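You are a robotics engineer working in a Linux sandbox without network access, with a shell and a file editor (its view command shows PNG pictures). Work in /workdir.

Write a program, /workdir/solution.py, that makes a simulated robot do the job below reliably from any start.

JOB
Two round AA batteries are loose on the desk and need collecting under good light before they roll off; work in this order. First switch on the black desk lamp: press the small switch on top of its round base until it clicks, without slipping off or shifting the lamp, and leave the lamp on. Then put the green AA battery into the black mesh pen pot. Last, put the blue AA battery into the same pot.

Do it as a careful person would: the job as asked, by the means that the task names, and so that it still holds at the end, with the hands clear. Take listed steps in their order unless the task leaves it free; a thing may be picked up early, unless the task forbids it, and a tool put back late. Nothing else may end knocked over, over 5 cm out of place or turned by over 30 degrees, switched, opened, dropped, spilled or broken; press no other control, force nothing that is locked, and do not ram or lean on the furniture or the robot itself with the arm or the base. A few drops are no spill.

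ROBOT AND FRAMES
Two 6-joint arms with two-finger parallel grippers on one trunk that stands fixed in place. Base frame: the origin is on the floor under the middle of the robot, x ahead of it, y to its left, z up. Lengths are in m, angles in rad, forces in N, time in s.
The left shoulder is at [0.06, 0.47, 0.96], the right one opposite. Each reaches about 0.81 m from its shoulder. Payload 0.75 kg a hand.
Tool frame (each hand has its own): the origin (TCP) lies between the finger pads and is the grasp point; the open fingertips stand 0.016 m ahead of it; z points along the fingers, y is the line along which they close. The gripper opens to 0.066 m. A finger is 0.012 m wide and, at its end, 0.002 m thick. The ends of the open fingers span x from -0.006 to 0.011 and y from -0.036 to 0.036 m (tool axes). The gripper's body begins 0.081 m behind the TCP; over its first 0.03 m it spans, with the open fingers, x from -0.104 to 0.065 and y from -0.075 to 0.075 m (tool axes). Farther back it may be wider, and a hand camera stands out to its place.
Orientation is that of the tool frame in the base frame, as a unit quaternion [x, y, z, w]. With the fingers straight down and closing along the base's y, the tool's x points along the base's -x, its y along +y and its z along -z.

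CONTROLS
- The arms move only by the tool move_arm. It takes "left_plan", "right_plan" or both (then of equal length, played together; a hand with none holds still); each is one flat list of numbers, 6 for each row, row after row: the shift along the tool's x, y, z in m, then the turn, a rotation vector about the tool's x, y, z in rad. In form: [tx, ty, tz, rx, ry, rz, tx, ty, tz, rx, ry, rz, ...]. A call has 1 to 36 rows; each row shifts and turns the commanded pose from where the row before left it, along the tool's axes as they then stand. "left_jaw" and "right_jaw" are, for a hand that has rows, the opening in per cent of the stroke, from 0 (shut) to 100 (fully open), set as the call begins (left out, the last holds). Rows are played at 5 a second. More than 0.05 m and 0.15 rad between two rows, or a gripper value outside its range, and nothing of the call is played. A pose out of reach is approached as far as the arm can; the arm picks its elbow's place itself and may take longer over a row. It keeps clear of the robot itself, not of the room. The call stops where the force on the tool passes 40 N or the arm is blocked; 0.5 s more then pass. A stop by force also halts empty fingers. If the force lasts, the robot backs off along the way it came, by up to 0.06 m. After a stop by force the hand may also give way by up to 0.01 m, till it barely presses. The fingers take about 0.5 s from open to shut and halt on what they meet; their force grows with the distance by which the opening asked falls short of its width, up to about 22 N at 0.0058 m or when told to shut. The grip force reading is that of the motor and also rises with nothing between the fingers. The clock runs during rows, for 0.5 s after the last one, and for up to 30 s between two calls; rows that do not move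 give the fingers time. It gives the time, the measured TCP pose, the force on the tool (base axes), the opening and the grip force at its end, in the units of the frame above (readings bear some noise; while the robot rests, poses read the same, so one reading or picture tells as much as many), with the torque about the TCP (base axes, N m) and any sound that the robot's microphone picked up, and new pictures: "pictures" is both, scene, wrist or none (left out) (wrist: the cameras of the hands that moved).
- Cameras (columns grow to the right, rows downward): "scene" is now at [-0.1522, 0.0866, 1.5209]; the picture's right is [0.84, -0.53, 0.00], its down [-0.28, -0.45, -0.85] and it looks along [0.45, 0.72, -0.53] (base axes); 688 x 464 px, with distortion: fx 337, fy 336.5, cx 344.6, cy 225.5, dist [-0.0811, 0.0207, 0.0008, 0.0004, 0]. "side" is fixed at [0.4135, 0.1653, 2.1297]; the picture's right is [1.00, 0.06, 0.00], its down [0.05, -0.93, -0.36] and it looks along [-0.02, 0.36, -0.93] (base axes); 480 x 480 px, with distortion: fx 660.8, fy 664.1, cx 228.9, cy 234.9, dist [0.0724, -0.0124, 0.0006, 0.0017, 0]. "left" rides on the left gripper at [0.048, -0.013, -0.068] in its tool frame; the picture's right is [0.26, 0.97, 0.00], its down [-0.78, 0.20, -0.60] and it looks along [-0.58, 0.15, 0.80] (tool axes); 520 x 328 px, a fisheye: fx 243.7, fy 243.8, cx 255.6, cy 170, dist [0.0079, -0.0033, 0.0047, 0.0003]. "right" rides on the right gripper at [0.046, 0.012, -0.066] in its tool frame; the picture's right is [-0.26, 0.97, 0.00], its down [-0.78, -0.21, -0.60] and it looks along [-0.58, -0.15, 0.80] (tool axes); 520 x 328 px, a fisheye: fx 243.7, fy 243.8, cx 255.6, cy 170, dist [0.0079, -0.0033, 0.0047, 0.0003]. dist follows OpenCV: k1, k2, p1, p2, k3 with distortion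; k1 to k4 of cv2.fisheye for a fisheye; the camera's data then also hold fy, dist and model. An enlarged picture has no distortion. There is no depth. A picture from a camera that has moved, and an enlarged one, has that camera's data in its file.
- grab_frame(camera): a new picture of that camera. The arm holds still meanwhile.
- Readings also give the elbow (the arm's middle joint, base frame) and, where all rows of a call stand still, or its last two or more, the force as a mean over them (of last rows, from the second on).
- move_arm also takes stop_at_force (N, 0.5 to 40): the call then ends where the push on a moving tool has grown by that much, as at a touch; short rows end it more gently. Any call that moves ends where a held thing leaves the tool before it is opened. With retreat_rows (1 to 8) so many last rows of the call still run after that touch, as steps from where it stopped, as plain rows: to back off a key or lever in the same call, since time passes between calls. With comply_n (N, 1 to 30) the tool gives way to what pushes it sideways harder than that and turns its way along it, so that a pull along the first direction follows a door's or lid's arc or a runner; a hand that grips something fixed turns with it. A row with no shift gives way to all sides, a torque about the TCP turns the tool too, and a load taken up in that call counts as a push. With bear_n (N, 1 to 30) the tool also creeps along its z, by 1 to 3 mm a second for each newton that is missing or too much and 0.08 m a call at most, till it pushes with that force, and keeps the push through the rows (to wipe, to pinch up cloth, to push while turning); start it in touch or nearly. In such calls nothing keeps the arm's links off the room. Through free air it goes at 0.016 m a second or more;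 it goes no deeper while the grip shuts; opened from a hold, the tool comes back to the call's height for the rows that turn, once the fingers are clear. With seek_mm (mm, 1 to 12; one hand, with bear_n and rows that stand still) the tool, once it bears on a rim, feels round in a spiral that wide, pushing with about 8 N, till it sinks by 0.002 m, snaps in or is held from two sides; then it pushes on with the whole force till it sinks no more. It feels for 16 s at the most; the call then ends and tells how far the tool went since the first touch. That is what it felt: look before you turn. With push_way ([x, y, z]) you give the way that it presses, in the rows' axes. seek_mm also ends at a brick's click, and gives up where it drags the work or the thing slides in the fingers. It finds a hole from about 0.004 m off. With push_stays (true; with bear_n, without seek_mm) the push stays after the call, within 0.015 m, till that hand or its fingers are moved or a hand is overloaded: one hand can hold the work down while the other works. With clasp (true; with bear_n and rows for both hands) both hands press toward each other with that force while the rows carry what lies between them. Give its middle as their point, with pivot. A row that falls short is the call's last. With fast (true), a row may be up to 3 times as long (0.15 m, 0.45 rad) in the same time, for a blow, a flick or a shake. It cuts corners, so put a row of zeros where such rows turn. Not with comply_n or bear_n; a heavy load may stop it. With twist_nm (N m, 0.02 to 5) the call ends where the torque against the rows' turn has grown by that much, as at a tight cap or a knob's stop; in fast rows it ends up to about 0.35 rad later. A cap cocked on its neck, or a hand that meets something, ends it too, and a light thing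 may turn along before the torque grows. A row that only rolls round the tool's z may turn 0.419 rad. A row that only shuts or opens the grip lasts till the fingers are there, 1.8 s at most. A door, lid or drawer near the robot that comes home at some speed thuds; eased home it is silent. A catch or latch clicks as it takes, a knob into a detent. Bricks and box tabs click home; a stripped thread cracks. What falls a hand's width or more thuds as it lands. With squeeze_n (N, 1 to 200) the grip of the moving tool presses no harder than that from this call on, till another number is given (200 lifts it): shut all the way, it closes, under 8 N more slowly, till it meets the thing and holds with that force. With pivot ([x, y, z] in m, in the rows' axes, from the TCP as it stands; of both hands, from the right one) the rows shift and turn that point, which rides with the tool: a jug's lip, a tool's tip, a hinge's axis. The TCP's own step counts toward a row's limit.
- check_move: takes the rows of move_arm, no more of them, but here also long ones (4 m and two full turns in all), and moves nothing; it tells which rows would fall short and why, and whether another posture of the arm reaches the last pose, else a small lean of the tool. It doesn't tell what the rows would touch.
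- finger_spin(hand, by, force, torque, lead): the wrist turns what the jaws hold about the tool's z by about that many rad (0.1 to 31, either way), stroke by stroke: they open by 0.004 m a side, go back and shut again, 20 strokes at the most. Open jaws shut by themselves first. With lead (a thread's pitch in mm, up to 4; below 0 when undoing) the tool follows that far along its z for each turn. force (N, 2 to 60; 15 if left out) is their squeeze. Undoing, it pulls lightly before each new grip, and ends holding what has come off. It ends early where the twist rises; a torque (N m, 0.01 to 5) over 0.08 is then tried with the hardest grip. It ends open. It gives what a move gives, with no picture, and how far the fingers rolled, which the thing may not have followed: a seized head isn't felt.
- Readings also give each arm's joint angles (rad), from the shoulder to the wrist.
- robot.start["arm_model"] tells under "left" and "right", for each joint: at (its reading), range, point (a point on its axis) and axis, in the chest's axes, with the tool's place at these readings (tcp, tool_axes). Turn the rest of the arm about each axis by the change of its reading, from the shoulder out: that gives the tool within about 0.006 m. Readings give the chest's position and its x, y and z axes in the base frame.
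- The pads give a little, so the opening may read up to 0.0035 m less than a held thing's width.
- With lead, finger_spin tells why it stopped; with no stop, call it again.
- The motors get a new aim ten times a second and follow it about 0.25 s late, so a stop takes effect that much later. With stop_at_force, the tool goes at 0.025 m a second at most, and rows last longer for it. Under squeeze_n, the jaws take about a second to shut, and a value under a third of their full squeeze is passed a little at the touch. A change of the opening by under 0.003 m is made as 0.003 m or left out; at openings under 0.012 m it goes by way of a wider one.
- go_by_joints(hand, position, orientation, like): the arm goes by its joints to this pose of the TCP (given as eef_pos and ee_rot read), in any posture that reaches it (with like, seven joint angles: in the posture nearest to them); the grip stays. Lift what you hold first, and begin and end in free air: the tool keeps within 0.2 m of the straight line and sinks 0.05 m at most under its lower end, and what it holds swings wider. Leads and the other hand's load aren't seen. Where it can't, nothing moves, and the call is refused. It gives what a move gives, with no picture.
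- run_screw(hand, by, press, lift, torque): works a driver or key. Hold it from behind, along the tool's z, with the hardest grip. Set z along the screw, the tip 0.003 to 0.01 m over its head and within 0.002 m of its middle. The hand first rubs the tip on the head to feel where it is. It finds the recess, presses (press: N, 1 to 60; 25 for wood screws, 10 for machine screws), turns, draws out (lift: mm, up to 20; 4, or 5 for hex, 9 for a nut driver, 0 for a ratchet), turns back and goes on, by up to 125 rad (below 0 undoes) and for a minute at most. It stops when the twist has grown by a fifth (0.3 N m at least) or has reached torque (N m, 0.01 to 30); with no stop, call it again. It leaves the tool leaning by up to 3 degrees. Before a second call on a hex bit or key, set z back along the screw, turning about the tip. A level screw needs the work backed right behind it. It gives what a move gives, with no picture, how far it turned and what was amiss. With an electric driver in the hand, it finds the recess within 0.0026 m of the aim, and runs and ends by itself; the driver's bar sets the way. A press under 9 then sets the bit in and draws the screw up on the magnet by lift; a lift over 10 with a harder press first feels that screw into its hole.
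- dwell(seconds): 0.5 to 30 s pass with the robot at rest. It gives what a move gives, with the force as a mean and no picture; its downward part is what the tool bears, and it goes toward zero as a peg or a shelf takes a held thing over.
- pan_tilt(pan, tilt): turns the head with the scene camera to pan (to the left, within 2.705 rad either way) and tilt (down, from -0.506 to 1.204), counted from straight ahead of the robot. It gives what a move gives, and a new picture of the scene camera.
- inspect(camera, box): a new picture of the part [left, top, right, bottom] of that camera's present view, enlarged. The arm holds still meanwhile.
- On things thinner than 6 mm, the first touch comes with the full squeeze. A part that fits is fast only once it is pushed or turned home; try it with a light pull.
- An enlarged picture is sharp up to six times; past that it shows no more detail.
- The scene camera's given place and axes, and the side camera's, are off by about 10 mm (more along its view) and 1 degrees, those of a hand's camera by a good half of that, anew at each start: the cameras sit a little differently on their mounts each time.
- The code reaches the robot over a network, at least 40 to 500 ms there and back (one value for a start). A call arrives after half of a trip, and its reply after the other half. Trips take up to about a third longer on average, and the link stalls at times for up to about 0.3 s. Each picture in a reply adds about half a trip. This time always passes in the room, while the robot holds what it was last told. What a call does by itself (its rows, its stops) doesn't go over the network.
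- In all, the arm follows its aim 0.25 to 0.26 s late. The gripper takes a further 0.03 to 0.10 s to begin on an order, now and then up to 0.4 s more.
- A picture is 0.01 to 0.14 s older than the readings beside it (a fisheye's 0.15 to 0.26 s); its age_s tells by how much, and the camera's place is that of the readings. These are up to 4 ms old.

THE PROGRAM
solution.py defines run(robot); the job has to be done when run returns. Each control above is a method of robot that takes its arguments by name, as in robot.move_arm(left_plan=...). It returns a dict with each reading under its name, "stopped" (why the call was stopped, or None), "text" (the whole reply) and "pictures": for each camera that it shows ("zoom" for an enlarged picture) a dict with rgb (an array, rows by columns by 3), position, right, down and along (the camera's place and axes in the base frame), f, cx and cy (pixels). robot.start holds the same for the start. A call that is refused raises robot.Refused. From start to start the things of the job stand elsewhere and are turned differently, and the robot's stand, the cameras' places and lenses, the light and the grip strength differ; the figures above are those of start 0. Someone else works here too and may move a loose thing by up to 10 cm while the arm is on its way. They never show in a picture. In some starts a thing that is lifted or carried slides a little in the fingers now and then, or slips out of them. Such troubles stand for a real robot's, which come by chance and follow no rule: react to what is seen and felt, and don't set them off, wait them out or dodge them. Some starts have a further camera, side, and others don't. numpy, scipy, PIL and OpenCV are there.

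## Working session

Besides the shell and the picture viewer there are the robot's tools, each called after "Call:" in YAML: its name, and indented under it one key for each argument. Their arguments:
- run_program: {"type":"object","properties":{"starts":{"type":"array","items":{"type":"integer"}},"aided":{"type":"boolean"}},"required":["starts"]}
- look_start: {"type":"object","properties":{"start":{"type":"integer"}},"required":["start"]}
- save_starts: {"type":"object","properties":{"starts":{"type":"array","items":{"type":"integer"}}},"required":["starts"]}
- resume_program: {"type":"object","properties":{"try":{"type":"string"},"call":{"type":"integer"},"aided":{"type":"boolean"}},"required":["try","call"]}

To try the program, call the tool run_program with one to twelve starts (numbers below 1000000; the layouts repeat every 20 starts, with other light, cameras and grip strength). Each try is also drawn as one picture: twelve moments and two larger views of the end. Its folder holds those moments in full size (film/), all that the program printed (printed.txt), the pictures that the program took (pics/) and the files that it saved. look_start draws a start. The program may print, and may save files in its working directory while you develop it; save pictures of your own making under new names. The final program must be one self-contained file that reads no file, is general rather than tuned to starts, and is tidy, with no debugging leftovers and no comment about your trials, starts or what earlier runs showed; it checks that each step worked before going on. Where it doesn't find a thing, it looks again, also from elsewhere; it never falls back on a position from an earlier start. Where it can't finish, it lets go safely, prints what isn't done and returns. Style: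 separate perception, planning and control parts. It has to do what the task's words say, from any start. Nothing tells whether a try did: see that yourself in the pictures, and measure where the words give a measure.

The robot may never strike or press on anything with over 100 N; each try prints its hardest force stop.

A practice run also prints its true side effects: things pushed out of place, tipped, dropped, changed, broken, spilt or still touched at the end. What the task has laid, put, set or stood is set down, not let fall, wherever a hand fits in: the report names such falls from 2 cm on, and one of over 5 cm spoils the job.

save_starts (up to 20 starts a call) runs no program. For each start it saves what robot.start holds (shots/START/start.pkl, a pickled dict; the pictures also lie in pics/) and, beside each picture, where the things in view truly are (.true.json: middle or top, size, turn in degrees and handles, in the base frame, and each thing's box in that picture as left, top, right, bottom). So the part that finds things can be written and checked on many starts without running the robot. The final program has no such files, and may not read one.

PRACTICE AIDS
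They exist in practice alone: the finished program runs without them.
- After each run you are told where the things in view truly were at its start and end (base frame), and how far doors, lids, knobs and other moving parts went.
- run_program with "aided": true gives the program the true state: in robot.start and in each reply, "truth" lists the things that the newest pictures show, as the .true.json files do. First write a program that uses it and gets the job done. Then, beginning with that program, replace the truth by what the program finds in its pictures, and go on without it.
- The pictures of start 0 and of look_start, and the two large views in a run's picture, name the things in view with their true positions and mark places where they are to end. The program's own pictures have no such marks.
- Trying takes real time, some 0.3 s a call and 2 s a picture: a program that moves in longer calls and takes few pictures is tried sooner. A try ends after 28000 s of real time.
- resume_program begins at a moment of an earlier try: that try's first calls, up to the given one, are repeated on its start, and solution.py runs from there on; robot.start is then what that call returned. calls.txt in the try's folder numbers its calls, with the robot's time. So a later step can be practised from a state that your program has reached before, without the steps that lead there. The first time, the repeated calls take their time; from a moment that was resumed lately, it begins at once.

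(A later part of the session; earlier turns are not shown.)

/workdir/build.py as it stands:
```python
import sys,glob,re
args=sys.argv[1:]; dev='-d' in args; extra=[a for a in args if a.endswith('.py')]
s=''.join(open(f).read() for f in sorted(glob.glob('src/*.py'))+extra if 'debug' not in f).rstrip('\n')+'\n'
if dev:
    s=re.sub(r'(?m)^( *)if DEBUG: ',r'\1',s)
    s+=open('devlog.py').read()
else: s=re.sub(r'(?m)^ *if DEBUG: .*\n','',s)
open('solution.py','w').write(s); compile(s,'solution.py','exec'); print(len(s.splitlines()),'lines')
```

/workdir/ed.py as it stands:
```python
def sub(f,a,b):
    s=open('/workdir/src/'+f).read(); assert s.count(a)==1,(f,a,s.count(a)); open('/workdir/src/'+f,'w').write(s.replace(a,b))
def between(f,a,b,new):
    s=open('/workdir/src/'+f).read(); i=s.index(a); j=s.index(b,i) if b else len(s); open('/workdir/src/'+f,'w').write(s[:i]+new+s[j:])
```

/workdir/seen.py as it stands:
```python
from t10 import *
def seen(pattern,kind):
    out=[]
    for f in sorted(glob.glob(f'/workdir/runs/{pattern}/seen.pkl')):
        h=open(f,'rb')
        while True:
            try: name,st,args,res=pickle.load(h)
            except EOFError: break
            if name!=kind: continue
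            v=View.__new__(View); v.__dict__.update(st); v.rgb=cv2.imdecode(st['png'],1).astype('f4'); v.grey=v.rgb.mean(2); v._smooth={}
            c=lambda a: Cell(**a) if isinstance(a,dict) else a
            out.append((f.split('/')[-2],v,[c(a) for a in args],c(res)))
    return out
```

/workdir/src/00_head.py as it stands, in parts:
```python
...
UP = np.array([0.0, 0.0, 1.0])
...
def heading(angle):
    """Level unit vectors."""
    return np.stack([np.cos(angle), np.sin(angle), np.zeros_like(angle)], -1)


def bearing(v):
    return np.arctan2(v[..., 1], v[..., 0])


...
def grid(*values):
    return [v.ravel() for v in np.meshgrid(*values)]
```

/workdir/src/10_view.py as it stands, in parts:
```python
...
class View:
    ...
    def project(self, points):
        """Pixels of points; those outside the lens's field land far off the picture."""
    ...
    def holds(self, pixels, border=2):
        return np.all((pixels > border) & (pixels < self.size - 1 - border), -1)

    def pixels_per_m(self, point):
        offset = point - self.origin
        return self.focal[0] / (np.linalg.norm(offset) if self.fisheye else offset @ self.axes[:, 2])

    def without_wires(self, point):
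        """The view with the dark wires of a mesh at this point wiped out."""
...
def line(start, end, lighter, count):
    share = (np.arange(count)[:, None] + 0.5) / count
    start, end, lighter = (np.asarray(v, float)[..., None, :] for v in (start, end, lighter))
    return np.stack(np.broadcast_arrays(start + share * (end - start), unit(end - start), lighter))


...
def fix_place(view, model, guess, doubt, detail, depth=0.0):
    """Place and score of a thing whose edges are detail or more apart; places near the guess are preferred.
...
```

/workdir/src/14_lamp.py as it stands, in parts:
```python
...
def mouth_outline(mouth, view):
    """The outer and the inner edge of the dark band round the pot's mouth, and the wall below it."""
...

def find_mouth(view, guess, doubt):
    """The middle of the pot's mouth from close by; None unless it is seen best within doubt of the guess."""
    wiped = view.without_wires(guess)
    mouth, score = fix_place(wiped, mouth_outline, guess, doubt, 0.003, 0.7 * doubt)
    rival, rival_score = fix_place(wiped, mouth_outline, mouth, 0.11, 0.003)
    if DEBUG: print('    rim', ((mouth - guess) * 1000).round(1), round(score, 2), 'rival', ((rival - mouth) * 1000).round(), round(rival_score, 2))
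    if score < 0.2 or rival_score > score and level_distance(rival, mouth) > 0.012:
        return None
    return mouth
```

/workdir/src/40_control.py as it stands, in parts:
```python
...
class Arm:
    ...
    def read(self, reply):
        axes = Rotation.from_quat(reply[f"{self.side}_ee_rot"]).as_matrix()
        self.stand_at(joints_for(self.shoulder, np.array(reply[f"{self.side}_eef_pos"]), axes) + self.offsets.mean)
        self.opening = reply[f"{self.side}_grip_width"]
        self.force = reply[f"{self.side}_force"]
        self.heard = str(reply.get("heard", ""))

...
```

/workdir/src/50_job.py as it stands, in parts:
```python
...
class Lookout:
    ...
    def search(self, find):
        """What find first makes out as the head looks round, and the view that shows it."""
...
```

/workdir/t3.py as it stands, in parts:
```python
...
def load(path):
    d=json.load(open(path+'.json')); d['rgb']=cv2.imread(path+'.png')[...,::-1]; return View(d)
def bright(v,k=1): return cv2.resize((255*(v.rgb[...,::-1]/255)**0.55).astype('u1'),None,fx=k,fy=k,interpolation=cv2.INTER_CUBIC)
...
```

```bash
cd /workdir && python3 - <<'E'
from ed import *
sub('src/14_lamp.py' if 'find_mouth' in open('src/14_lamp.py').read() else 'src/12_hand.py', "rival_score > score and", "rival_score > score + 0.05 and")
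E
grep -n "rival_score >" src/*.py; python3 build.py -d
```

```text
src/14_lamp.py:85:    if score < 0.2 or rival_score > score and level_distance(rival, mouth) > 0.012:
1519 linesTraceback (most recent call last):
  File "<stdin>", line 2, in <module>
  File "/workdir/ed.py", line 2, in sub
    s=open('/workdir/src/'+f).read(); assert s.count(a)==1,(f,a,s.count(a)); open('/workdir/src/'+f,'w').write(s.replace(a,b))
      ~~~~^^^^^^^^^^^^^^^^^^^
FileNotFoundError: [Errno 2] No such file or directory: '/workdir/src/src/14_lamp.py'
```

```bash
cd /workdir && python3 - <<'E'
from ed import *
sub('14_lamp.py', "rival_score > score and", "rival_score > score + 0.05 and")
E
grep -n "rival_score >" src/*.py; python3 build.py -d
```

```text
src/14_lamp.py:85:    if score < 0.2 or rival_score > score + 0.05 and level_distance(rival, mouth) > 0.012:
1519 lines
```

Call:
run_program:
  starts: [15,16,17,18,19,20,21,22]
  aided: true

```text
start 15: the program ran to its end; ended at 273 s after 162 calls; force stops 0; side effects: none; picture: runs/026_start15/film.png
truly, at the start (base frame, m): desk lamp switch middle [0.517, -0.177, 0.782], slid to -0.0 (shut 0.0, open 0.002); rechargeable cell middle [0.357, 0.067, 0.767], turned -86.0 degrees; pen pot middle [0.555, 0.069, 0.809], turned 144.0 degrees; rechargeable cell middle [0.362, 0.001, 0.767], turned -69.0 degrees; desk lamp middle [0.47, -0.249, 0.988], turned 0.0 degrees; notebook middle [0.61, 0.24, 0.766], turned -2.0 degrees
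truly, at the end (base frame, m): desk lamp switch middle [0.517, -0.177, 0.782], slid to -0.0 (shut 0.0, open 0.002); rechargeable cell middle [0.533, 0.072, 0.789], turned 4.0 degrees; pen pot middle [0.56, 0.069, 0.809], turned 144.0 degrees; rechargeable cell middle [0.554, 0.057, 0.771], turned 179.0 degrees
truly, parts that move: desk lamp switch slides from 0 (shut) to 2 (open) mm: -0 at the start, -0 to -0 on the way, -0 at the end; right control key slides from 0 (shut) to 4 (open) mm: -0 at the start, -0 to -0 on the way, -0 at the end; fn key slides from 0 (shut) to 4 (open) mm: -0 at the start, -0 to -0 on the way, -0 at the end; left key slides from 0 (shut) to 4 (open) mm: -0 at the start, -0 to -0 on the way, -0 at the end; menu key slides from 0 (shut) to 4 (open) mm: -0 at the start, -0 to -0 on the way, -0 at the end; down key slides from 0 (shut) to 4 (open) mm: -0 at the start, -0 to -0 on the way, -0 at the end; right key slides from 0 (shut) to 4 (open) mm: -0 at the start, -0 to -0 on the way, -0 at the end; space key slides from 0 (shut) to 4 (open) mm: -0 at the start, -0 to -0 on the way, -0 at the end
Trouble: the green battery no longer lies as it did
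Done.

start 16: the program ran to its end; ended at 338 s after 196 calls; force stops 0; side effects: none; picture: runs/026_start16/film.png
truly, at the start (base frame, m): desk lamp switch middle [0.467, -0.077, 0.782], slid to -0.0 (shut 0.0, open 0.002); rechargeable cell middle [0.313, 0.153, 0.767], turned 68.0 degrees; pen pot middle [0.454, 0.115, 0.809], turned -90.0 degrees; rechargeable cell middle [0.282, -0.062, 0.767], turned -97.0 degrees; desk lamp middle [0.42, -0.149, 0.988], turned 0.0 degrees; notebook middle [0.56, 0.34, 0.766], turned -2.0 degrees; water bowl middle [0.66, 0.153, 0.786], turned -90.0 degrees; sponge middle [0.55, 0.49, 0.776]
truly, at the end (base frame, m): desk lamp switch middle [0.467, -0.077, 0.782], slid to -0.0 (shut 0.0, open 0.002); rechargeable cell middle [0.465, 0.109, 0.771], turned 96.0 degrees; pen pot middle [0.454, 0.115, 0.809], turned -90.0 degrees; rechargeable cell middle [0.325, -0.017, 0.767], turned -98.0 degrees
truly, parts that move: desk lamp switch slides from 0 (shut) to 2 (open) mm: -0 at the start, -0 to -0 on the way, -0 at the end; high a piano key turns from 0 (shut) to 4 (open) degrees: -0 at the start, -0 to -0 on the way, -0 at the end; high b piano key turns from 0 (shut) to 4 (open) degrees: -0 at the start, -0 to -0 on the way, -0 at the end; fn key slides from 0 (shut) to 4 (open) mm: -0 at the start, -0 to -0 on the way, -0 at the end; menu key slides from 0 (shut) to 4 (open) mm: -0 at the start, -0 to -0 on the way, -0 at the end; right control key slides from 0 (shut) to 4 (open) mm: -0 at the start, -0 to -0 on the way, -0 at the end; left key slides from 0 (shut) to 4 (open) mm: -0 at the start, -0 to -0 on the way, -0 at the end; down key slides from 0 (shut) to 4 (open) mm: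 -0 at the start, -0 to -0 on the way, -0 at the end
Trouble: the blue battery no longer lies as it did
Trouble: no hand can get at the blue battery
Trouble: no hand can get at the blue battery
Trouble: no hand can get at the blue battery
Trouble: no hand can get at the blue battery
Trouble: no hand can get at the blue battery
Trouble: no hand can get at the blue battery
Trouble: no hand can get at the blue battery
Trouble: no hand can get at the blue battery
Trouble: no hand can get at the blue battery
Trouble: no hand can get at the blue battery
Not done: put the blue battery into the pen pot

start 17: the program ran to its end; ended at 254 s after 146 calls; force stops 0; side effects: none; picture: runs/026_start17/film.png
truly, at the start (base frame, m): desk lamp switch middle [0.517, -0.177, 0.782], slid to -0.0 (shut 0.0, open 0.002); rechargeable cell middle [0.352, 0.025, 0.767], turned 145.0 degrees; pen pot middle [0.534, 0.054, 0.809], turned -83.0 degrees; rechargeable cell middle [0.44, 0.01, 0.767], turned -103.0 degrees; desk lamp middle [0.47, -0.249, 0.988], turned 0.0 degrees; notebook middle [0.61, 0.24, 0.766], turned -2.0 degrees
truly, at the end (base frame, m): desk lamp switch middle [0.517, -0.177, 0.782], slid to -0.0 (shut 0.0, open 0.002); rechargeable cell middle [0.529, 0.04, 0.771], turned -18.0 degrees; pen pot middle [0.534, 0.054, 0.809], turned -83.0 degrees; rechargeable cell middle [0.528, 0.072, 0.771], turned 25.0 degrees
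truly, parts that move: desk lamp switch slides from 0 (shut) to 2 (open) mm: -0 at the start, -0 to -0 on the way, -0 at the end; right control key slides from 0 (shut) to 4 (open) mm: -0 at the start, -0 to -0 on the way, -0 at the end; fn key slides from 0 (shut) to 4 (open) mm: -0 at the start, -0 to -0 on the way, -0 at the end; left key slides from 0 (shut) to 4 (open) mm: -0 at the start, -0 to -0 on the way, -0 at the end; menu key slides from 0 (shut) to 4 (open) mm: -0 at the start, -0 to -0 on the way, -0 at the end; down key slides from 0 (shut) to 4 (open) mm: -0 at the start, -0 to -0 on the way, -0 at the end; right key slides from 0 (shut) to 4 (open) mm: -0 at the start, -0 to -0 on the way, -0 at the end; space key slides from 0 (shut) to 4 (open) mm: -0 at the start, -0 to -0 on the way, -0 at the end
Done.

start 18: the program ran to its end; ended at 382 s after 198 calls; force stops 0; side effects: none; picture: runs/026_start18/film.png
truly, at the start (base frame, m): desk lamp switch middle [0.517, -0.177, 0.782], slid to -0.0 (shut 0.0, open 0.002); rechargeable cell middle [0.378, 0.153, 0.767], turned 74.0 degrees; pen pot middle [0.482, 0.057, 0.809], turned 23.0 degrees; rechargeable cell middle [0.358, 0.056, 0.767], turned -120.0 degrees; desk lamp middle [0.47, -0.249, 0.988], turned 0.0 degrees; notebook middle [0.61, 0.24, 0.766], turned -2.0 degrees; sponge middle [0.6, 0.39, 0.776]
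truly, at the end (base frame, m): desk lamp switch middle [0.517, -0.177, 0.782], slid to -0.0 (shut 0.0, open 0.002); rechargeable cell middle [0.488, 0.043, 0.789], turned -83.0 degrees; pen pot middle [0.482, 0.057, 0.809], turned 23.0 degrees; rechargeable cell middle [0.492, 0.071, 0.789], turned 50.0 degrees
truly, parts that move: desk lamp switch slides from 0 (shut) to 2 (open) mm: -0 at the start, -0 to -0 on the way, -0 at the end; right control key slides from 0 (shut) to 4 (open) mm: -0 at the start, -0 to -0 on the way, -0 at the end; fn key slides from 0 (shut) to 4 (open) mm: -0 at the start, -0 to -0 on the way, -0 at the end; left key slides from 0 (shut) to 4 (open) mm: -0 at the start, -0 to -0 on the way, -0 at the end; menu key slides from 0 (shut) to 4 (open) mm: -0 at the start, -0 to -0 on the way, -0 at the end; down key slides from 0 (shut) to 4 (open) mm: -0 at the start, -0 to -0 on the way, -0 at the end; right key slides from 0 (shut) to 4 (open) mm: -0 at the start, -0 to -0 on the way, -0 at the end; space key slides from 0 (shut) to 4 (open) mm: -0 at the start, -0 to -0 on the way, -0 at the end
Trouble: the green battery no longer lies as it did
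Trouble: the pen pot no longer stands where it did
Trouble: the pen pot no longer stands where it did
Done.

start 19: the program ran to its end; ended at 334 s after 169 calls; force stops 0; side effects: none; picture: runs/026_start19/film.png
truly, at the start (base frame, m): desk lamp switch middle [0.467, -0.177, 0.782], slid to -0.0 (shut 0.0, open 0.002); rechargeable cell middle [0.337, 0.02, 0.767], turned 66.0 degrees; pen pot middle [0.432, 0.064, 0.809], turned -130.0 degrees; rechargeable cell middle [0.282, -0.095, 0.767], turned -105.0 degrees; desk lamp middle [0.42, -0.249, 0.988], turned 0.0 degrees; notebook middle [0.56, 0.24, 0.766], turned -2.0 degrees; water bowl middle [0.66, 0.053, 0.786], turned -90.0 degrees; sponge middle [0.55, 0.39, 0.776]
truly, at the end (base frame, m): desk lamp switch middle [0.467, -0.177, 0.782], slid to -0.0 (shut 0.0, open 0.002); rechargeable cell middle [0.435, 0.001, 0.771], turned 164.0 degrees; pen pot middle [0.426, -0.009, 0.809], turned -130.0 degrees; rechargeable cell middle [0.421, -0.026, 0.771], turned 163.0 degrees
truly, parts that move: desk lamp switch slides from 0 (shut) to 2 (open) mm: -0 at the start, -0 to -0 on the way, -0 at the end; right control key slides from 0 (shut) to 4 (open) mm: -0 at the start, -0 to -0 on the way, -0 at the end; fn key slides from 0 (shut) to 4 (open) mm: -0 at the start, -0 to -0 on the way, -0 at the end; left key slides from 0 (shut) to 4 (open) mm: -0 at the start, -0 to -0 on the way, -0 at the end; menu key slides from 0 (shut) to 4 (open) mm: -0 at the start, -0 to -0 on the way, -0 at the end; down key slides from 0 (shut) to 4 (open) mm: -0 at the start, -0 to -0 on the way, -0 at the end; right key slides from 0 (shut) to 4 (open) mm: -0 at the start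, -0 to -0 on the way, -0 at the end; space key slides from 0 (shut) to 4 (open) mm: -0 at the start, -0 to -0 on the way, -0 at the end
Trouble: noticed a move [ 0.4249 -0.0095  0.76  ] {'blue': Cell(middle=array([ 0.2819, -0.0952,  0.7671]), axis=array([ 0.2504,  0.9681, -0.    ]))}
Trouble: the pen pot no longer stands where it did
Done.

start 20: the program ran to its end; ended at 344 s after 194 calls; force stops 0; side effects: none; picture: runs/026_start20/film.png
truly, at the start (base frame, m): desk lamp switch middle [0.632, 0.594, 0.782], slid to -0.0 (shut 0.0, open 0.002); rechargeable cell middle [0.265, 0.822, 0.767], turned 158.0 degrees; pen pot middle [0.479, 0.771, 0.809], turned 79.0 degrees; rechargeable cell middle [0.411, 0.555, 0.767], turned 103.0 degrees; desk lamp middle [0.65, 0.51, 0.988], turned 45.0 degrees
truly, at the end (base frame, m): desk lamp switch middle [0.632, 0.594, 0.782], slid to -0.0 (shut 0.0, open 0.002); rechargeable cell middle [0.489, 0.756, 0.771], turned 30.0 degrees; pen pot middle [0.479, 0.772, 0.809], turned 79.0 degrees; rechargeable cell middle [0.478, 0.774, 0.771], turned -165.0 degrees
truly, parts that move: desk lamp switch slides from 0 (shut) to 2 (open) mm: -0 at the start, -0 to -0 on the way, -0 at the end; right control key slides from 0 (shut) to 4 (open) mm: -0 at the start, -0 to -0 on the way, -0 at the end; left key slides from 0 (shut) to 4 (open) mm: -0 at the start, -0 to -0 on the way, -0 at the end; fn key slides from 0 (shut) to 4 (open) mm: -0 at the start, -0 to -0 on the way, -0 at the end; down key slides from 0 (shut) to 4 (open) mm: -0 at the start, -0 to -0 on the way, -0 at the end; menu key slides from 0 (shut) to 4 (open) mm: -0 at the start, -0 to -0 on the way, -0 at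 the end; right key slides from 0 (shut) to 4 (open) mm: -0 at the start, -0 to -0 on the way, -0 at the end; space key slides from 0 (shut) to 4 (open) mm: -0 at the start, -0 to -0 on the way, -0 at the end
Trouble: the green battery no longer lies as it did
Trouble: the pen pot no longer stands where it did
Trouble: the pen pot no longer stands where it did
Done.

start 21: the program ran to its end; ended at 269 s after 141 calls; force stops 0; side effects: none; picture: runs/026_start21/film.png
truly, at the start (base frame, m): desk lamp switch middle [0.517, -0.177, 0.782], slid to -0.0 (shut 0.0, open 0.002); rechargeable cell middle [0.32, 0.079, 0.767], turned 99.0 degrees; pen pot middle [0.493, 0.063, 0.809], turned -119.0 degrees; rechargeable cell middle [0.386, 0.014, 0.767], turned -48.0 degrees; desk lamp middle [0.47, -0.249, 0.988], turned 0.0 degrees
truly, at the end (base frame, m): desk lamp switch middle [0.517, -0.177, 0.782], slid to -0.0 (shut 0.0, open 0.002); rechargeable cell middle [0.507, 0.073, 0.771], turned -47.0 degrees; pen pot middle [0.494, 0.062, 0.809], turned -120.0 degrees; rechargeable cell middle [0.494, 0.049, 0.771], turned 166.0 degrees
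truly, parts that move: desk lamp switch slides from 0 (shut) to 2 (open) mm: -0 at the start, -0 to -0 on the way, -0 at the end; right control key slides from 0 (shut) to 4 (open) mm: -0 at the start, -0 to -0 on the way, -0 at the end; fn key slides from 0 (shut) to 4 (open) mm: -0 at the start, -0 to -0 on the way, -0 at the end; menu key slides from 0 (shut) to 4 (open) mm: -0 at the start, -0 to -0 on the way, -0 at the end; down key slides from 0 (shut) to 4 (open) mm: -0 at the start, -0 to -0 on the way, -0 at the end; right key slides from 0 (shut) to 4 (open) mm: -0 at the start, -0 to -0 on the way, -0 at the end; space key slides from 0 (shut) to 4 (open) mm: -0 at the start, -0 to -0 on the way, -0 at the end; right shift key slides from 0 (shut) to 4 (open) mm: -0 at the start, -0 to -0 on the way, -0 at the end
Done.

start 22: the program ran to its end; ended at 274 s after 143 calls; force stops 0; side effects: none; picture: runs/026_start22/film.png
truly, at the start (base frame, m): desk lamp switch middle [0.517, -0.177, 0.782], slid to -0.0 (shut 0.0, open 0.002); rechargeable cell middle [0.351, 0.192, 0.767], turned -62.0 degrees; pen pot middle [0.507, 0.075, 0.809], turned -5.0 degrees; rechargeable cell middle [0.284, -0.05, 0.767], turned -129.0 degrees; desk lamp middle [0.47, -0.249, 0.988], turned 0.0 degrees; notebook middle [0.61, 0.24, 0.766], turned -2.0 degrees
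truly, at the end (base frame, m): desk lamp switch middle [0.517, -0.177, 0.782], slid to -0.0 (shut 0.0, open 0.002); rechargeable cell middle [0.516, 0.069, 0.771], turned -47.0 degrees; pen pot middle [0.507, 0.075, 0.809], turned -4.0 degrees; rechargeable cell middle [0.488, 0.07, 0.771], turned 104.0 degrees
truly, parts that move: desk lamp switch slides from 0 (shut) to 2 (open) mm: -0 at the start, -0 to -0 on the way, -0 at the end; right control key slides from 0 (shut) to 4 (open) mm: -0 at the start, -0 to -0 on the way, -0 at the end; fn key slides from 0 (shut) to 4 (open) mm: -0 at the start, -0 to -0 on the way, -0 at the end; left key slides from 0 (shut) to 4 (open) mm: -0 at the start, -0 to -0 on the way, -0 at the end; menu key slides from 0 (shut) to 4 (open) mm: -0 at the start, -0 to -0 on the way, -0 at the end; down key slides from 0 (shut) to 4 (open) mm: -0 at the start, -0 to -0 on the way, -0 at the end; right key slides from 0 (shut) to 4 (open) mm: -0 at the start, -0 to -0 on the way, -0 at the end; space key slides from 0 (shut) to 4 (open) mm: -0 at the start, -0 to -0 on the way, -0 at the end
Done.
```

```bash
cd /workdir && for s in 15 17 18 19 20 21 22; do echo == $s; grep -E "^    rim|Trouble|    gap|in pot" runs/026_start$s/debug.txt | sed 's/  */ /g' | grep -v "in pot" | cut -c1-150; done; grep -E "SURVEY|APPROACH|Trouble" runs/026_start16/debug.txt | cut -c1-420 | head -12
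```

```text
== 15
Trouble: the green battery no longer lies as it did
 rim [0.3 9.2 2.9] 0.42 rival [-3. 1. 0.] 0.39
 rim [ 2.3 0.5 -1.2] 0.38 rival [-0. -0. 0.] 0.38
 rim [ 0.8 -0.3 -1.1] 0.4 rival [-2. -1. -0.] 0.42
 rim [-0.7 -1.5 -0.5] 0.45 rival [0. 0. 0.] 0.45
 gap {'pot': array([0.009, 0.032])} lean 33.0 low [0.05 0.087]
 rim [-1.4 5.4 -1.7] 0.59 rival [-0. -0. -0.] 0.6
 rim [ 3.7 -0.4 -0.6] 0.4 rival [-0. -0. 0.] 0.4
 rim [-0.7 -1. -2. ] 0.42 rival [ 0. -0. -0.] 0.42
 rim [ 0.9 -2.1 0.2] 0.4 rival [-0. 0. 0.] 0.4
 gap {'pot': array([0.009, 0.035])} lean 33.0 low [0.052 0.087]
== 17
 rim [-0.9 4.8 2.2] 0.63 rival [ 0. 0. -0.] 0.63
 rim [ 2.3 -1. 0.6] 0.57 rival [-0. -0. -0.] 0.57
 rim [ 0.2 -0.7 -1.1] 0.54 rival [ 0. -0. -0.] 0.54
 rim [ 0.5 -0.6 -0.7] 0.46 rival [-0. -0. -0.] 0.46
 gap {'pot': array([0.011, 0.046])} lean 25.0 low [0.087 0.063]
 rim [-2.2 4.2 1.6] 0.61 rival [-0. -0. -0.] 0.62
 rim [ 1.9 -1.1 -0.1] 0.56 rival [0. 0. 0.] 0.56
 rim [ 0.7 -0.3 -1.1] 0.49 rival [-0. -0. -0.] 0.5
 rim [-2.1 0.9 -0.6] 0.51 rival [0. 0. 0.] 0.5
 gap {'pot': array([0.009, 0.045])} lean 25.0 low [0.079 0.063]
== 18
Trouble: the green battery no longer lies as it did
 rim [1.9 4.2 6.3] 0.39 rival [0. 0. 0.] 0.4
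 rim [ 1.3 -0.2 -2.9] 0.49 rival [ 0. -0. 0.] 0.49
 rim [-1.5 1.4 0.4] 0.31 rival [-24. -73. -0.] 0.41
Trouble: the pen pot no longer stands where it did
 rim [-1.7 -2.6 2.6] 0.38 rival [-0. 0. 0.] 0.38
 rim [ 0.4 0.3 -4.2] 0.51 rival [-1. 0. -0.] 0.48
 rim [ 0.9 1.3 -1.7] 0.48 rival [ 0. 0. -0.] 0.48
 rim [0.3 1.5 0. ] 0.37 rival [ 0. 0. -0.] 0.37
 gap {'pot': array([0.01, 0.04])} lean 18.0 low [0.049 0.08 ]
 rim [0.3 4.7 6. ] 0.37 rival [-0. -0. -0.] 0.38
 rim [ 0.4 -0.3 -3.5] 0.46 rival [ 0. -0. 0.] 0.46
 rim [-1.6 2.1 -2.5] 0.32 rival [-26. -74. -0.] 0.44
Trouble: the pen pot no longer stands where it did
 rim [-1.8 -2.6 3.6] 0.35 rival [-2. 0. -0.] 0.36
 rim [-0.3 0.1 -3.7] 0.53 rival [ 0. -0. 0.] 0.53
 rim [ 0.8 1.3 -3. ] 0.41 rival [ 0. 0. -0.] 0.41
 rim [-0.1 0.3 -0.6] 0.4 rival [-0. 0. -0.] 0.4
 gap {'pot': array([0.009, 0.039])} lean 17.0 low [0.075 0.055]
== 19
Trouble: noticed a move [ 0.4249 -0.0095 0.76 ] {'blue': Cell(middle=array([ 0.2819, -0.0952, 0.7671]), axis=array([ 0.2504, 0.9681, -0. ]))}
 rim [-2.6 4.7 5.3] 0.38 rival [0. 0. 0.] 0.38
 rim [ 0.7 -0.9 -2.9] 0.35 rival [-0. 0. -0.] 0.35
 rim [ 0.4 0.1 -0.9] 0.34 rival [-27. -42. -0.] 0.4
Trouble: the pen pot no longer stands where it did
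 rim [-5.6 -2.9 2.2] 0.41 rival [ 0. -1. 0.] 0.43
 rim [ 0.6 -0.4 -2. ] 0.33 rival [ 0. -0. -0.] 0.33
 rim [-0.2 0. -1.9] 0.39 rival [ 0. -0. -0.] 0.39
 rim [-2. -0.4 1.7] 0.33 rival [ 0. 0. -0.] 0.33
 gap {'pot': array([0.006, 0.032])} lean 25.0 low [0.046 0.074]
 rim [-4.2 5. -0.6] 0.42 rival [ 0. -0. -0.] 0.43
 rim [ 5.5 -0.6 -5. ] 0.37 rival [-0. 0. -0.] 0.37
 rim [-1.7 0.4 -0.2] 0.33 rival [-3. 1. -0.] 0.32
 rim [-6. -0.4 3.4] 0.33 rival [-0. 0. -0.] 0.34
 gap {'pot': array([0.007, 0.034])} lean 25.0 low [0.051 0.082]
== 20
Trouble: the green battery no longer lies as it did
 rim [-5.9 -1.8 4.3] 0.5 rival [-0. 0. -0.] 0.5
 rim [-0.4 -0.5 -0.9] 0.44 rival [2. 0. 0.] 0.43
 rim [ 1.2 0.8 -0.1] 0.36 rival [ 14. -91. -0.] 0.44
Trouble: the pen pot no longer stands where it did
 rim [ 2.8 -1.1 3.9] 0.48 rival [-2. -1. 0.] 0.54
 rim [-0.5 0. -2.3] 0.45 rival [ 0. -0. -0.] 0.45
 rim [-0.2 0.4 -1.2] 0.4 rival [0. 0. 0.] 0.4
 rim [-0.3 0.2 -1.2] 0.42 rival [-0. 0. -0.] 0.42
 gap {'pot': array([0.008, 0.038])} lean 17.0 low [0.072 0.049]
 rim [-1.9 6.2 -2.7] 0.56 rival [-1. -0. 0.] 0.52
 rim [-0.8 0.1 -0.5] 0.42 rival [2. 0. 0.] 0.41
 rim [1.4 0.3 0. ] 0.32 rival [ 12. -89. 0.] 0.45
Trouble: the pen pot no longer stands where it did
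 rim [-0.8 -2.8 5.3] 0.48 rival [ 0. -0. -0.] 0.49
 rim [ 1.9 0.8 -2.9] 0.44 rival [0. 0. 0.] 0.44
 rim [ 0.4 0.1 -2. ] 0.39 rival [ 0. -0. -0.] 0.39
 rim [-0.2 0.2 -1.6] 0.43 rival [-0. -0. -0.] 0.43
 gap {'pot': array([0.008, 0.039])} lean 18.0 low [0.051 0.078]
== 21
 rim [-0.6 3.7 -2.3] 0.45 rival [ 0. -0. -0.] 0.45
 rim [0.1 0.9 2.4] 0.45 rival [-0. 0. -0.] 0.45
 rim [-1. 0.8 -0.5] 0.42 rival [-0. -0. 0.] 0.42
 rim [-0.5 0.5 -0. ] 0.45 rival [-0. -0. 0.] 0.45
 gap {'pot': array([0.009, 0.038])} lean 18.0 low [0.077 0.052]
 rim [ 0.1 5.5 -1.1] 0.35 rival [-2. 1. 0.] 0.35
 rim [-1.1 -0.9 -0.3] 0.34 rival [ 0. -0. 0.] 0.34
 rim [ 0.1 0.5 -1.5] 0.35 rival [-0. 0. -0.] 0.35
 rim [ 0. 0.6 -1.2] 0.46 rival [ 0. 0. -0.] 0.46
 gap {'pot': array([0.009, 0.041])} lean 18.0 low [0.05 0.08]
== 22
 rim [-2.1 1.7 3.2] 0.48 rival [ 0. -0. 0.] 0.49
 rim [-0.7 -0.4 -0.2] 0.48 rival [ 0. -0. -0.] 0.48
 rim [-1.1 -0.2 -0.5] 0.41 rival [-0. -0. -0.] 0.41
 rim [-0.7 0.1 -0.6] 0.42 rival [-0. -0. -0.] 0.42
 gap {'pot': array([0.008, 0.038])} lean 17.0 low [0.074 0.054]
 rim [-1.2 6.1 -0.3] 0.46 rival [ 0. -0. 0.] 0.47
 rim [-0.6 -0.2 0.2] 0.44 rival [-0. -0. 0.] 0.44
 rim [-2. 0.4 -0.8] 0.43 rival [ 1. -0. 0.] 0.45
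 rim [ 0.8 0.3 -0.4] 0.43 rival [-0. -0. 0.] 0.43
 gap {'pot': array([0.009, 0.037])} lean 17.0 low [0.051 0.077]
SURVEY 22 Lamp(foot=array([ 0.4185, -0.0479,  0.7599]), yaw=np.float64(0.008726646259971648)) [0.4523 0.115  0.76  ] {'green': Cell(middle=array([0.3121, 0.1529, 0.7671]), axis=array([-0.3881, -0.9216,  0.    ])), 'blue': Cell(middle=array([ 0.281 , -0.0618,  0.7671]), axis=array([0.123 , 0.9924, 0.    ]))} False set()
APPROACH the lamp's switch right [ 0.87  0.64  1.85 -2.11  0.34 -2.67] 0.0 0.018
SURVEY 55 Lamp(foot=array([ 0.4186, -0.0476,  0.7599]), yaw=np.float64(0.0)) [0.4523 0.1151 0.76  ] {'green': Cell(middle=array([0.3121, 0.153 , 0.7671]), axis=array([-0.3882, -0.9216,  0.    ])), 'blue': Cell(middle=array([ 0.2809, -0.0617,  0.7671]), axis=array([0.1165, 0.9932, 0.    ]))} True set()
APPROACH the green battery left [-1.05  0.63  1.68  0.29  1.05  0.75] 0.042 0.156
APPROACH the pen pot left [-0.66  0.62  1.39 -0.29  0.94  1.01] 0.02 0.084
SURVEY 104 Lamp(foot=array([ 0.4187, -0.0477,  0.7599]), yaw=np.float64(0.008726646259971648)) [0.4523 0.1148 0.76  ] {'blue': Cell(middle=array([ 0.2809, -0.0618,  0.7671]), axis=array([0.1197, 0.9928, 0.    ]))} True {'green'}
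APPROACH the blue battery left [-1.18  0.87  1.16  0.03  0.98 -2.65] 0.042 0.145
Trouble: the blue battery no longer lies as it did
SURVEY 124 Lamp(foot=array([ 0.4186, -0.0475,  0.7599]), yaw=np.float64(0.0)) [0.4523 0.1148 0.76  ] {'blue': Cell(middle=array([ 0.3243, -0.0168,  0.7671]), axis=array([ 0.1295,  0.9916, -0.    ]))} True {'green'}
Trouble: no hand can get at the blue battery
SURVEY 131 Lamp(foot=array([ 0.4186, -0.0475,  0.7599]), yaw=np.float64(0.0)) [0.4523 0.1149 0.76  ] {'blue': Cell(middle=array([ 0.3244, -0.0169,  0.7671]), axis=array([ 0.1419,  0.9899, -0.    ]))} True {'green'}
Trouble: no hand can get at the blue battery
```

```bash
cd /workdir && cat t10.py && cat > t50.py <<'E'
from seen import *
ims=[]
for run,v,(g,d),res in seen('026*','find_mouth'):
    if res is None:
        w=v.without_wires(g); m,s=fix_place(w,mouth_outline,g,d,0.003,0.7*d); r,rs=fix_place(w,mouth_outline,m,0.11,0.003)
        im=np.ascontiguousarray(bright(v.rgb)) if 'bright' in globals() else v.rgb.astype('u1')
        for p,c in ((m,(0,255,0)),(r,(255,0,0))):
            for q in v.project(mouth_outline(p,v)[0]): cv2.circle(im,tuple(int(a) for a in q),2,c,-1)
        ims.append(im)
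print(len(ims))
while len(ims)%2: ims.append(ims[0]*0)
cv2.imwrite('t.png',np.vstack([np.hstack(ims[i:i+2]) for i in range(0,len(ims),2)])[...,::-1])
E
python3 t50.py
```

```text
from t3 import *
def draw(im,v,o,k,c=(0,255,255)):
    for u in (v.project(o[0]).reshape(-1,2)+0.5)*k: 
        if abs(u).max()<1e4: cv2.circle(im,tuple(u.round().astype(int)),1,c,-1)
if __name__=='__main__':
    v=load('runs/010_start10/pics/011_zoom'); sc=start_scene(10)
    def foot(x,v):
        t=bearing(v.origin-x[:3])
        return join(arc(x[:3],BASE_RADIUS,t,1.5,40),arc(x[:3]+x[3]*UP,BASE_RADIUS,t+np.pi,1.5,40))
    r=np.arange(-.04,.04,.002); sh=np.column_stack(grid(r,r,[0])); s=contrast(v,shifted(foot(np.r_[sc.lamp.foot,.012],v),sh),3).mean(-1)
    x,share=fit_outlines([v],foot,np.r_[sc.lamp.foot+sh[s.argmax()],.012],[.005,.005,.02,.005],[5,3,2]); print(s.max(),x,share)
    im=bright(v,2); draw(im,v,foot(x,v),2); draw(im,v,arc(x[:3]+BUTTON,BUTTON_RADIUS,0,np.pi,20),2,(0,0,255))
    off=x[:3]-sc.lamp.foot
    v=load('runs/010_start10/pics/012_zoom')
    def pot(x,v):
        p=x[:3]; t=bearing(v.origin-p); top=p+x[3]*UP
        return join(arc(p,x[4],t,1.4,30),arc(top,x[8],t+np.pi,1.6,30),arc(top-x[5]*UP,x[8]-x[6],t+np.pi,1.2,30,-1),arc(top,x[8]-x[6],t,1.2,30,-1),arc(top-x[5]*UP,x[8],t,1.2,30),arc(p+x[7]*UP,x[4],t,1.2,30,-1))
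    x0=np.r_[sc.pot+off,.098,.04,.004,.003,.005,.04]
    r=np.arange(-.01,.01,.001); sh=np.column_stack(grid(r,r,[0])); s=contrast(v,shifted(pot(x0,v),sh),2).mean(-1); x0[:3]+=sh[s.argmax()]
    x,share=fit_outlines([v],pot,x0,[.005,.005,.001,.004,.002,.002,.002,.002,.002],[5,3,2]); print(s.max(),x,share)
    im2=bright(v,2); draw(im2,v,pot(x,v),2)
    tile([im[200:850,300:1100],im2[100:800,400:1000]],'t.png',2)Traceback (most recent call last):
  File "/workdir/t50.py", line 6, in <module>
    im=np.ascontiguousarray(bright(v.rgb)) if 'bright' in globals() else v.rgb.astype('u1')
                            ~~~~~~^^^^^^^
  File "/workdir/t3.py", line 5, in bright
    def bright(v,k=1): return cv2.resize((255*(v.rgb[...,::-1]/255)**0.55).astype('u1'),None,fx=k,fy=k,interpolation=cv2.INTER_CUBIC)
                                               ^^^^^
AttributeError: 'numpy.ndarray' object has no attribute 'rgb'
```

```bash
cd /workdir && sed -i "s/im=np.ascontiguousarray(bright(v.rgb)).*/im=np.ascontiguousarray(bright(v)[...,::-1])/" t50.py && python3 t50.py
```

```text
5
```

View /workdir/t.png

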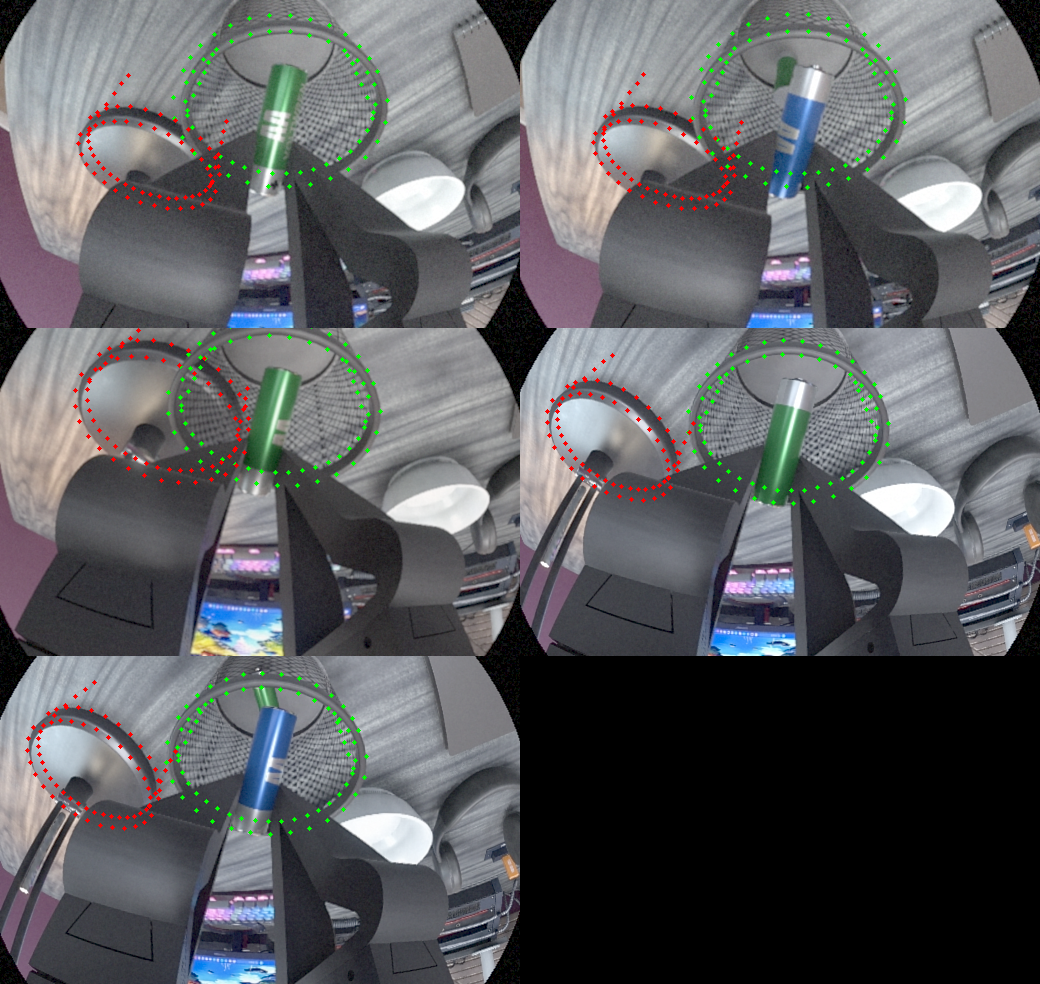

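```bash
cd /workdir && cat t43.py; sed -n 1,40p t47.py
```

```text
from seen import *
S=seen('02[34]*','find_rim'); old=pickle.load(open('t41.pkl','rb'))['E p']
def meshy(v,mouth):
    w=v.without_wires(mouth); sc=v.pixels_per_m(mouth)
    tex=cv2.GaussianBlur(w.grey-cv2.GaussianBlur(v.grey,(0,0),0.6),(0,0),0.001*sc)/(w.grey+5)
    a,h=grid(np.linspace(-2,2,30),np.linspace(0.008,0.03,5))
    px=v.project(mouth+0.038*heading(bearing(mouth-v.origin)+a)-h[:,None]*UP); c,r=px[v.holds(px)].round().astype(int).T
    return np.median(tex[r,c]) if len(r) else 0
rng=np.random.default_rng(0); T=[[],[],[]]; F=[[],[],[]]
for i,(n,v,a,r) in enumerate(S):
    m=a[0]+POT_HEIGHT*UP+old[i,:3]/1000; el=np.degrees(np.arcsin(unit(v.origin-m)[2]))
    if i%3==0: ok=el>36
    if not ok: continue
    d=(0.035,0.015,0.01)[i%3]
    p,s=fix_place(v.without_wires(m),mouth_outline,m,d,0.003,0.7*d); T[i%3].append((s,meshy(v,p)))
    for k in range(3):
        g=m+rng.uniform(0.03,0.1)*heading(rng.uniform(0,6.28))
        # camera keeps its pose relative to the guess: only tests confusion with pot parts and background
        p,s=fix_place(v.without_wires(g),mouth_outline,g,d,0.003,0.7*d)
        if np.linalg.norm(p-m)>0.012: F[i%3].append((s,meshy(v,p)))
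for k in range(3):
    t,f=np.array(T[k]),np.array(F[k]); print(k,'true',np.sort(t[:,0])[:5].round(2),np.sort(t[:,1])[:5].round(3),'false',np.sort(f[:,0])[-8:].round(2),np.sort(f[:,1])[-8:].round(3))
from t19 import *
import sys
def cases(pats):
    for d in sorted(sum((glob.glob(f'runs/{p}*') for p in pats),[])):
        PP=pictures(d); L=load_dir(d); st=L[0][2]
        for side in ('right','left'):
            P=[x for x in PP if x[0]==side]
            if len(P)<2: continue
            tcp,A=pose(st,side); c=dict(st['pictures'][side]); c['rgb']=cv2.imread(sorted(glob.glob(d+f'/pics/*_{side}.png'))[0])[...,::-1]
            o=(c['position']-tcp)@A; ax=A.T@np.column_stack([c['right'],c['down'],c['along']])
            yield d[5:]+side[0],[(st[side+'_grip_width'],c),(0.066,P[0][1]),(0.0,P[1][1])],o,ax
def multi(pictures,origin,axes,K=6):
    openings = {View(picture, origin, axes): opening for opening, picture in pictures}
    def model(error, view):
        outline = finger_outline(openings[view]); outline[0] -= origin + error[:3]; outline = outline @ turn(error[3:]); outline[0] += origin
        return outline
    shifts = np.column_stack(grid(*[np.arange(-0.018, 0.0181, 0.0015)] * 3))
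    score = sum(contrast(view, shifted(finger_outline(opening), -shifts), 2.5).mean(-1) for view, opening in openings.items())/3
    out=[]
    for _ in range(K):
        s=shifts[score.argmax()]; sc=score.max(); score=np.where(np.linalg.norm(shifts-s,axis=1)<0.003,-1,score)
        e,share=fit_outlines(list(openings), model, [*s, 0, 0, 0],[0.004, 0.004, 0.006, 0.007, 0.007, 0.007], [5, 3, 2])
        out.append((e,share,sc,np.mean([contrast(v,model(e,v),1.5).mean() for v in openings])))
    return out
if __name__=='__main__':
    C=list(cases(['016','023','024'])); pickle.dump(C,open('t47.pkl','wb'))
    for n,p,o,ax in C:
        out=multi(p,o,ax); b=max(out,key=lambda r:r[1]); f=out[0]
        print(n.ljust(14),'first',(f[0][:3]*1000).round(),np.round(f[1:],2),'best',[i for i,r in enumerate(out) if r is b],(b[0][:3]*1000).round(),np.degrees(b[0][3:]).round(1),np.round(b[1:],2))
```

```bash
cd /workdir && cat > t51.py <<'E'
from seen import *
import re
from multiprocessing import Pool
def cases():
    C=[]
    for pat in ('025*','026*'):
        S=seen(pat,'find_mouth'); runs={}
        for x in S: runs.setdefault(x[0],[]).append(x)
        for run,xs in runs.items():
            L=open(f'runs/{run}/debug.txt').read().splitlines(); idx=[i for i,l in enumerate(L) if l.startswith('    rim')]
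            assert len(idx)==len(xs)
            for i,(n,v,(g,d),r) in zip(idx,xs):
                off=np.zeros(3); fake=L[i+1].startswith('FAKE')
                if fake: off=np.array(re.search(r'\[(.*)\]',L[i+1]).group(1).split(),float)/1000
                C.append((n,v,g,d,g-off,fake))
    return C
def work(c):
    n,v,g,d,m,fake=c; out=[]; rng=np.random.default_rng(int(g[0]*1e6))
    gs=[g]+([] if fake else [g+rng.uniform(0.03,0.1)*heading(rng.uniform(0,6.28)) for _ in range(3)])
    for k,g in enumerate(gs):
        p,s=fix_place(v.without_wires(g),mouth_outline,g,d,0.003,0.7*d)
        out.append((p,s,'syn' if k else 'fake' if fake else 'true',np.linalg.norm(p-m)<(0.02 if d>0.025 else 0.012)))
    return out
if __name__=='__main__':
    C=cases()
    with Pool(2) as P: R=P.map(work,C)
    pickle.dump(R,open('t51.pkl','wb')); print(len(R))
E
time python3 t51.py
cat > t52.py <<'E'
from t51 import *
C=cases(); R=pickle.load(open('t51.pkl','rb'))
def meshy(v,mouth,q=50):
    w=v.without_wires(mouth); sc=v.pixels_per_m(mouth)
    tex=cv2.GaussianBlur(w.grey-cv2.GaussianBlur(v.grey,(0,0),0.6),(0,0),0.001*sc)/(w.grey+5)
    a,h=grid(np.linspace(-2,2,30),np.linspace(0.008,0.03,5))
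    px=v.project(mouth+0.038*heading(bearing(mouth-v.origin)+a)-h[:,None]*UP); c,r=px[v.holds(px)].round().astype(int).T
    return np.percentile(tex[r,c],q) if len(r) else 0
rows=[]
for c,rs in zip(C,R):
    for p,s,kind,good in rs: rows.append((c[0],c[3],kind,good,s,meshy(c[1],p),meshy(c[1],p,70)))
import matplotlib; matplotlib.use('Agg'); import matplotlib.pyplot as plt
f,ax=plt.subplots(2,3,figsize=(15,9))
for k,(lo,hi) in enumerate(((0.025,1),(0.015,0.025),(0,0.015))):
  for j in (0,1):
    for kind,good,col in (('syn',False,'orange'),('fake',False,'r'),('true',True,'g'),('true',False,'k'),('fake',True,'c')):
        X=np.array([(r[4],r[5+j]) for r in rows if lo<r[1]<hi and r[2]==kind and r[3]==good]).reshape(-1,2)
        ax[j,k].plot(*X.T,'.',color=col); ax[j,k].grid(True)
plt.tight_layout(); plt.savefig('t.png',dpi=70)
E
python3 t52.py
```

```text
220
real	1m48.978s
user	2m58.596s
sys	0m25.319s
Traceback (most recent call last):
  File "/workdir/t52.py", line 12, in <module>
    import matplotlib; matplotlib.use('Agg'); import matplotlib.pyplot as plt
    ^^^^^^^^^^^^^^^^^
ModuleNotFoundError: No module named 'matplotlib'
```

```bash
cd /workdir && cat > scat.py <<'E'
import numpy as np, cv2
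COL={'orange':(0,160,255),'r':(0,0,255),'g':(0,160,0),'k':(0,0,0),'c':(255,160,0)}
def scat(groups,xr,yr,W=380,H=330):
    im=np.full((H,W,3),255,'u1'); f=lambda x,y:(int((x-xr[0])/(xr[1]-xr[0])*W),int(H-(y-yr[0])/(yr[1]-yr[0])*H))
    for x in np.arange(xr[0],xr[1],xr[2]): cv2.line(im,f(x,yr[0]),f(x,yr[1]),(220,)*3); cv2.putText(im,f'{x:.2g}',(f(x,0)[0],H-3),0,.35,(0,0,0))
    for y in np.arange(yr[0],yr[1],yr[2]): cv2.line(im,f(xr[0],y),f(xr[1],y),(220,)*3); cv2.putText(im,f'{y:.2g}',(1,f(0,y)[1]),0,.35,(0,0,0))
    for X,c in groups:
        for x,y in X: cv2.circle(im,f(x,y),2,COL[c],-1)
    cv2.rectangle(im,(0,0),(W-1,H-1),(0,0,0)); return im
E
python3 - <<'E'
s=open('/workdir/t52.py').read(); s=s[:s.index('import matplotlib')]
s+='''from scat import *
def show(rows,js,yr):
  cv2.imwrite('t.png',np.vstack([np.hstack([scat([(np.array([(r[4],r[5+j]) for r in rows if lo<r[1]<hi and r[2]==kind and r[3]==good]).reshape(-1,2),col) for kind,good,col in (('syn',False,'orange'),('fake',False,'r'),('true',True,'g'),('true',False,'k'),('fake',True,'c'))],(0,.7,.1),yr) for lo,hi in ((0.025,1),(0.015,0.025),(0,0.015))]) for j in js]))
show(rows,(0,1),(0,.3,.05))
'''
open('/workdir/t52.py','w').write(s)
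E
python3 t52.py
```

```text
(no output)
```

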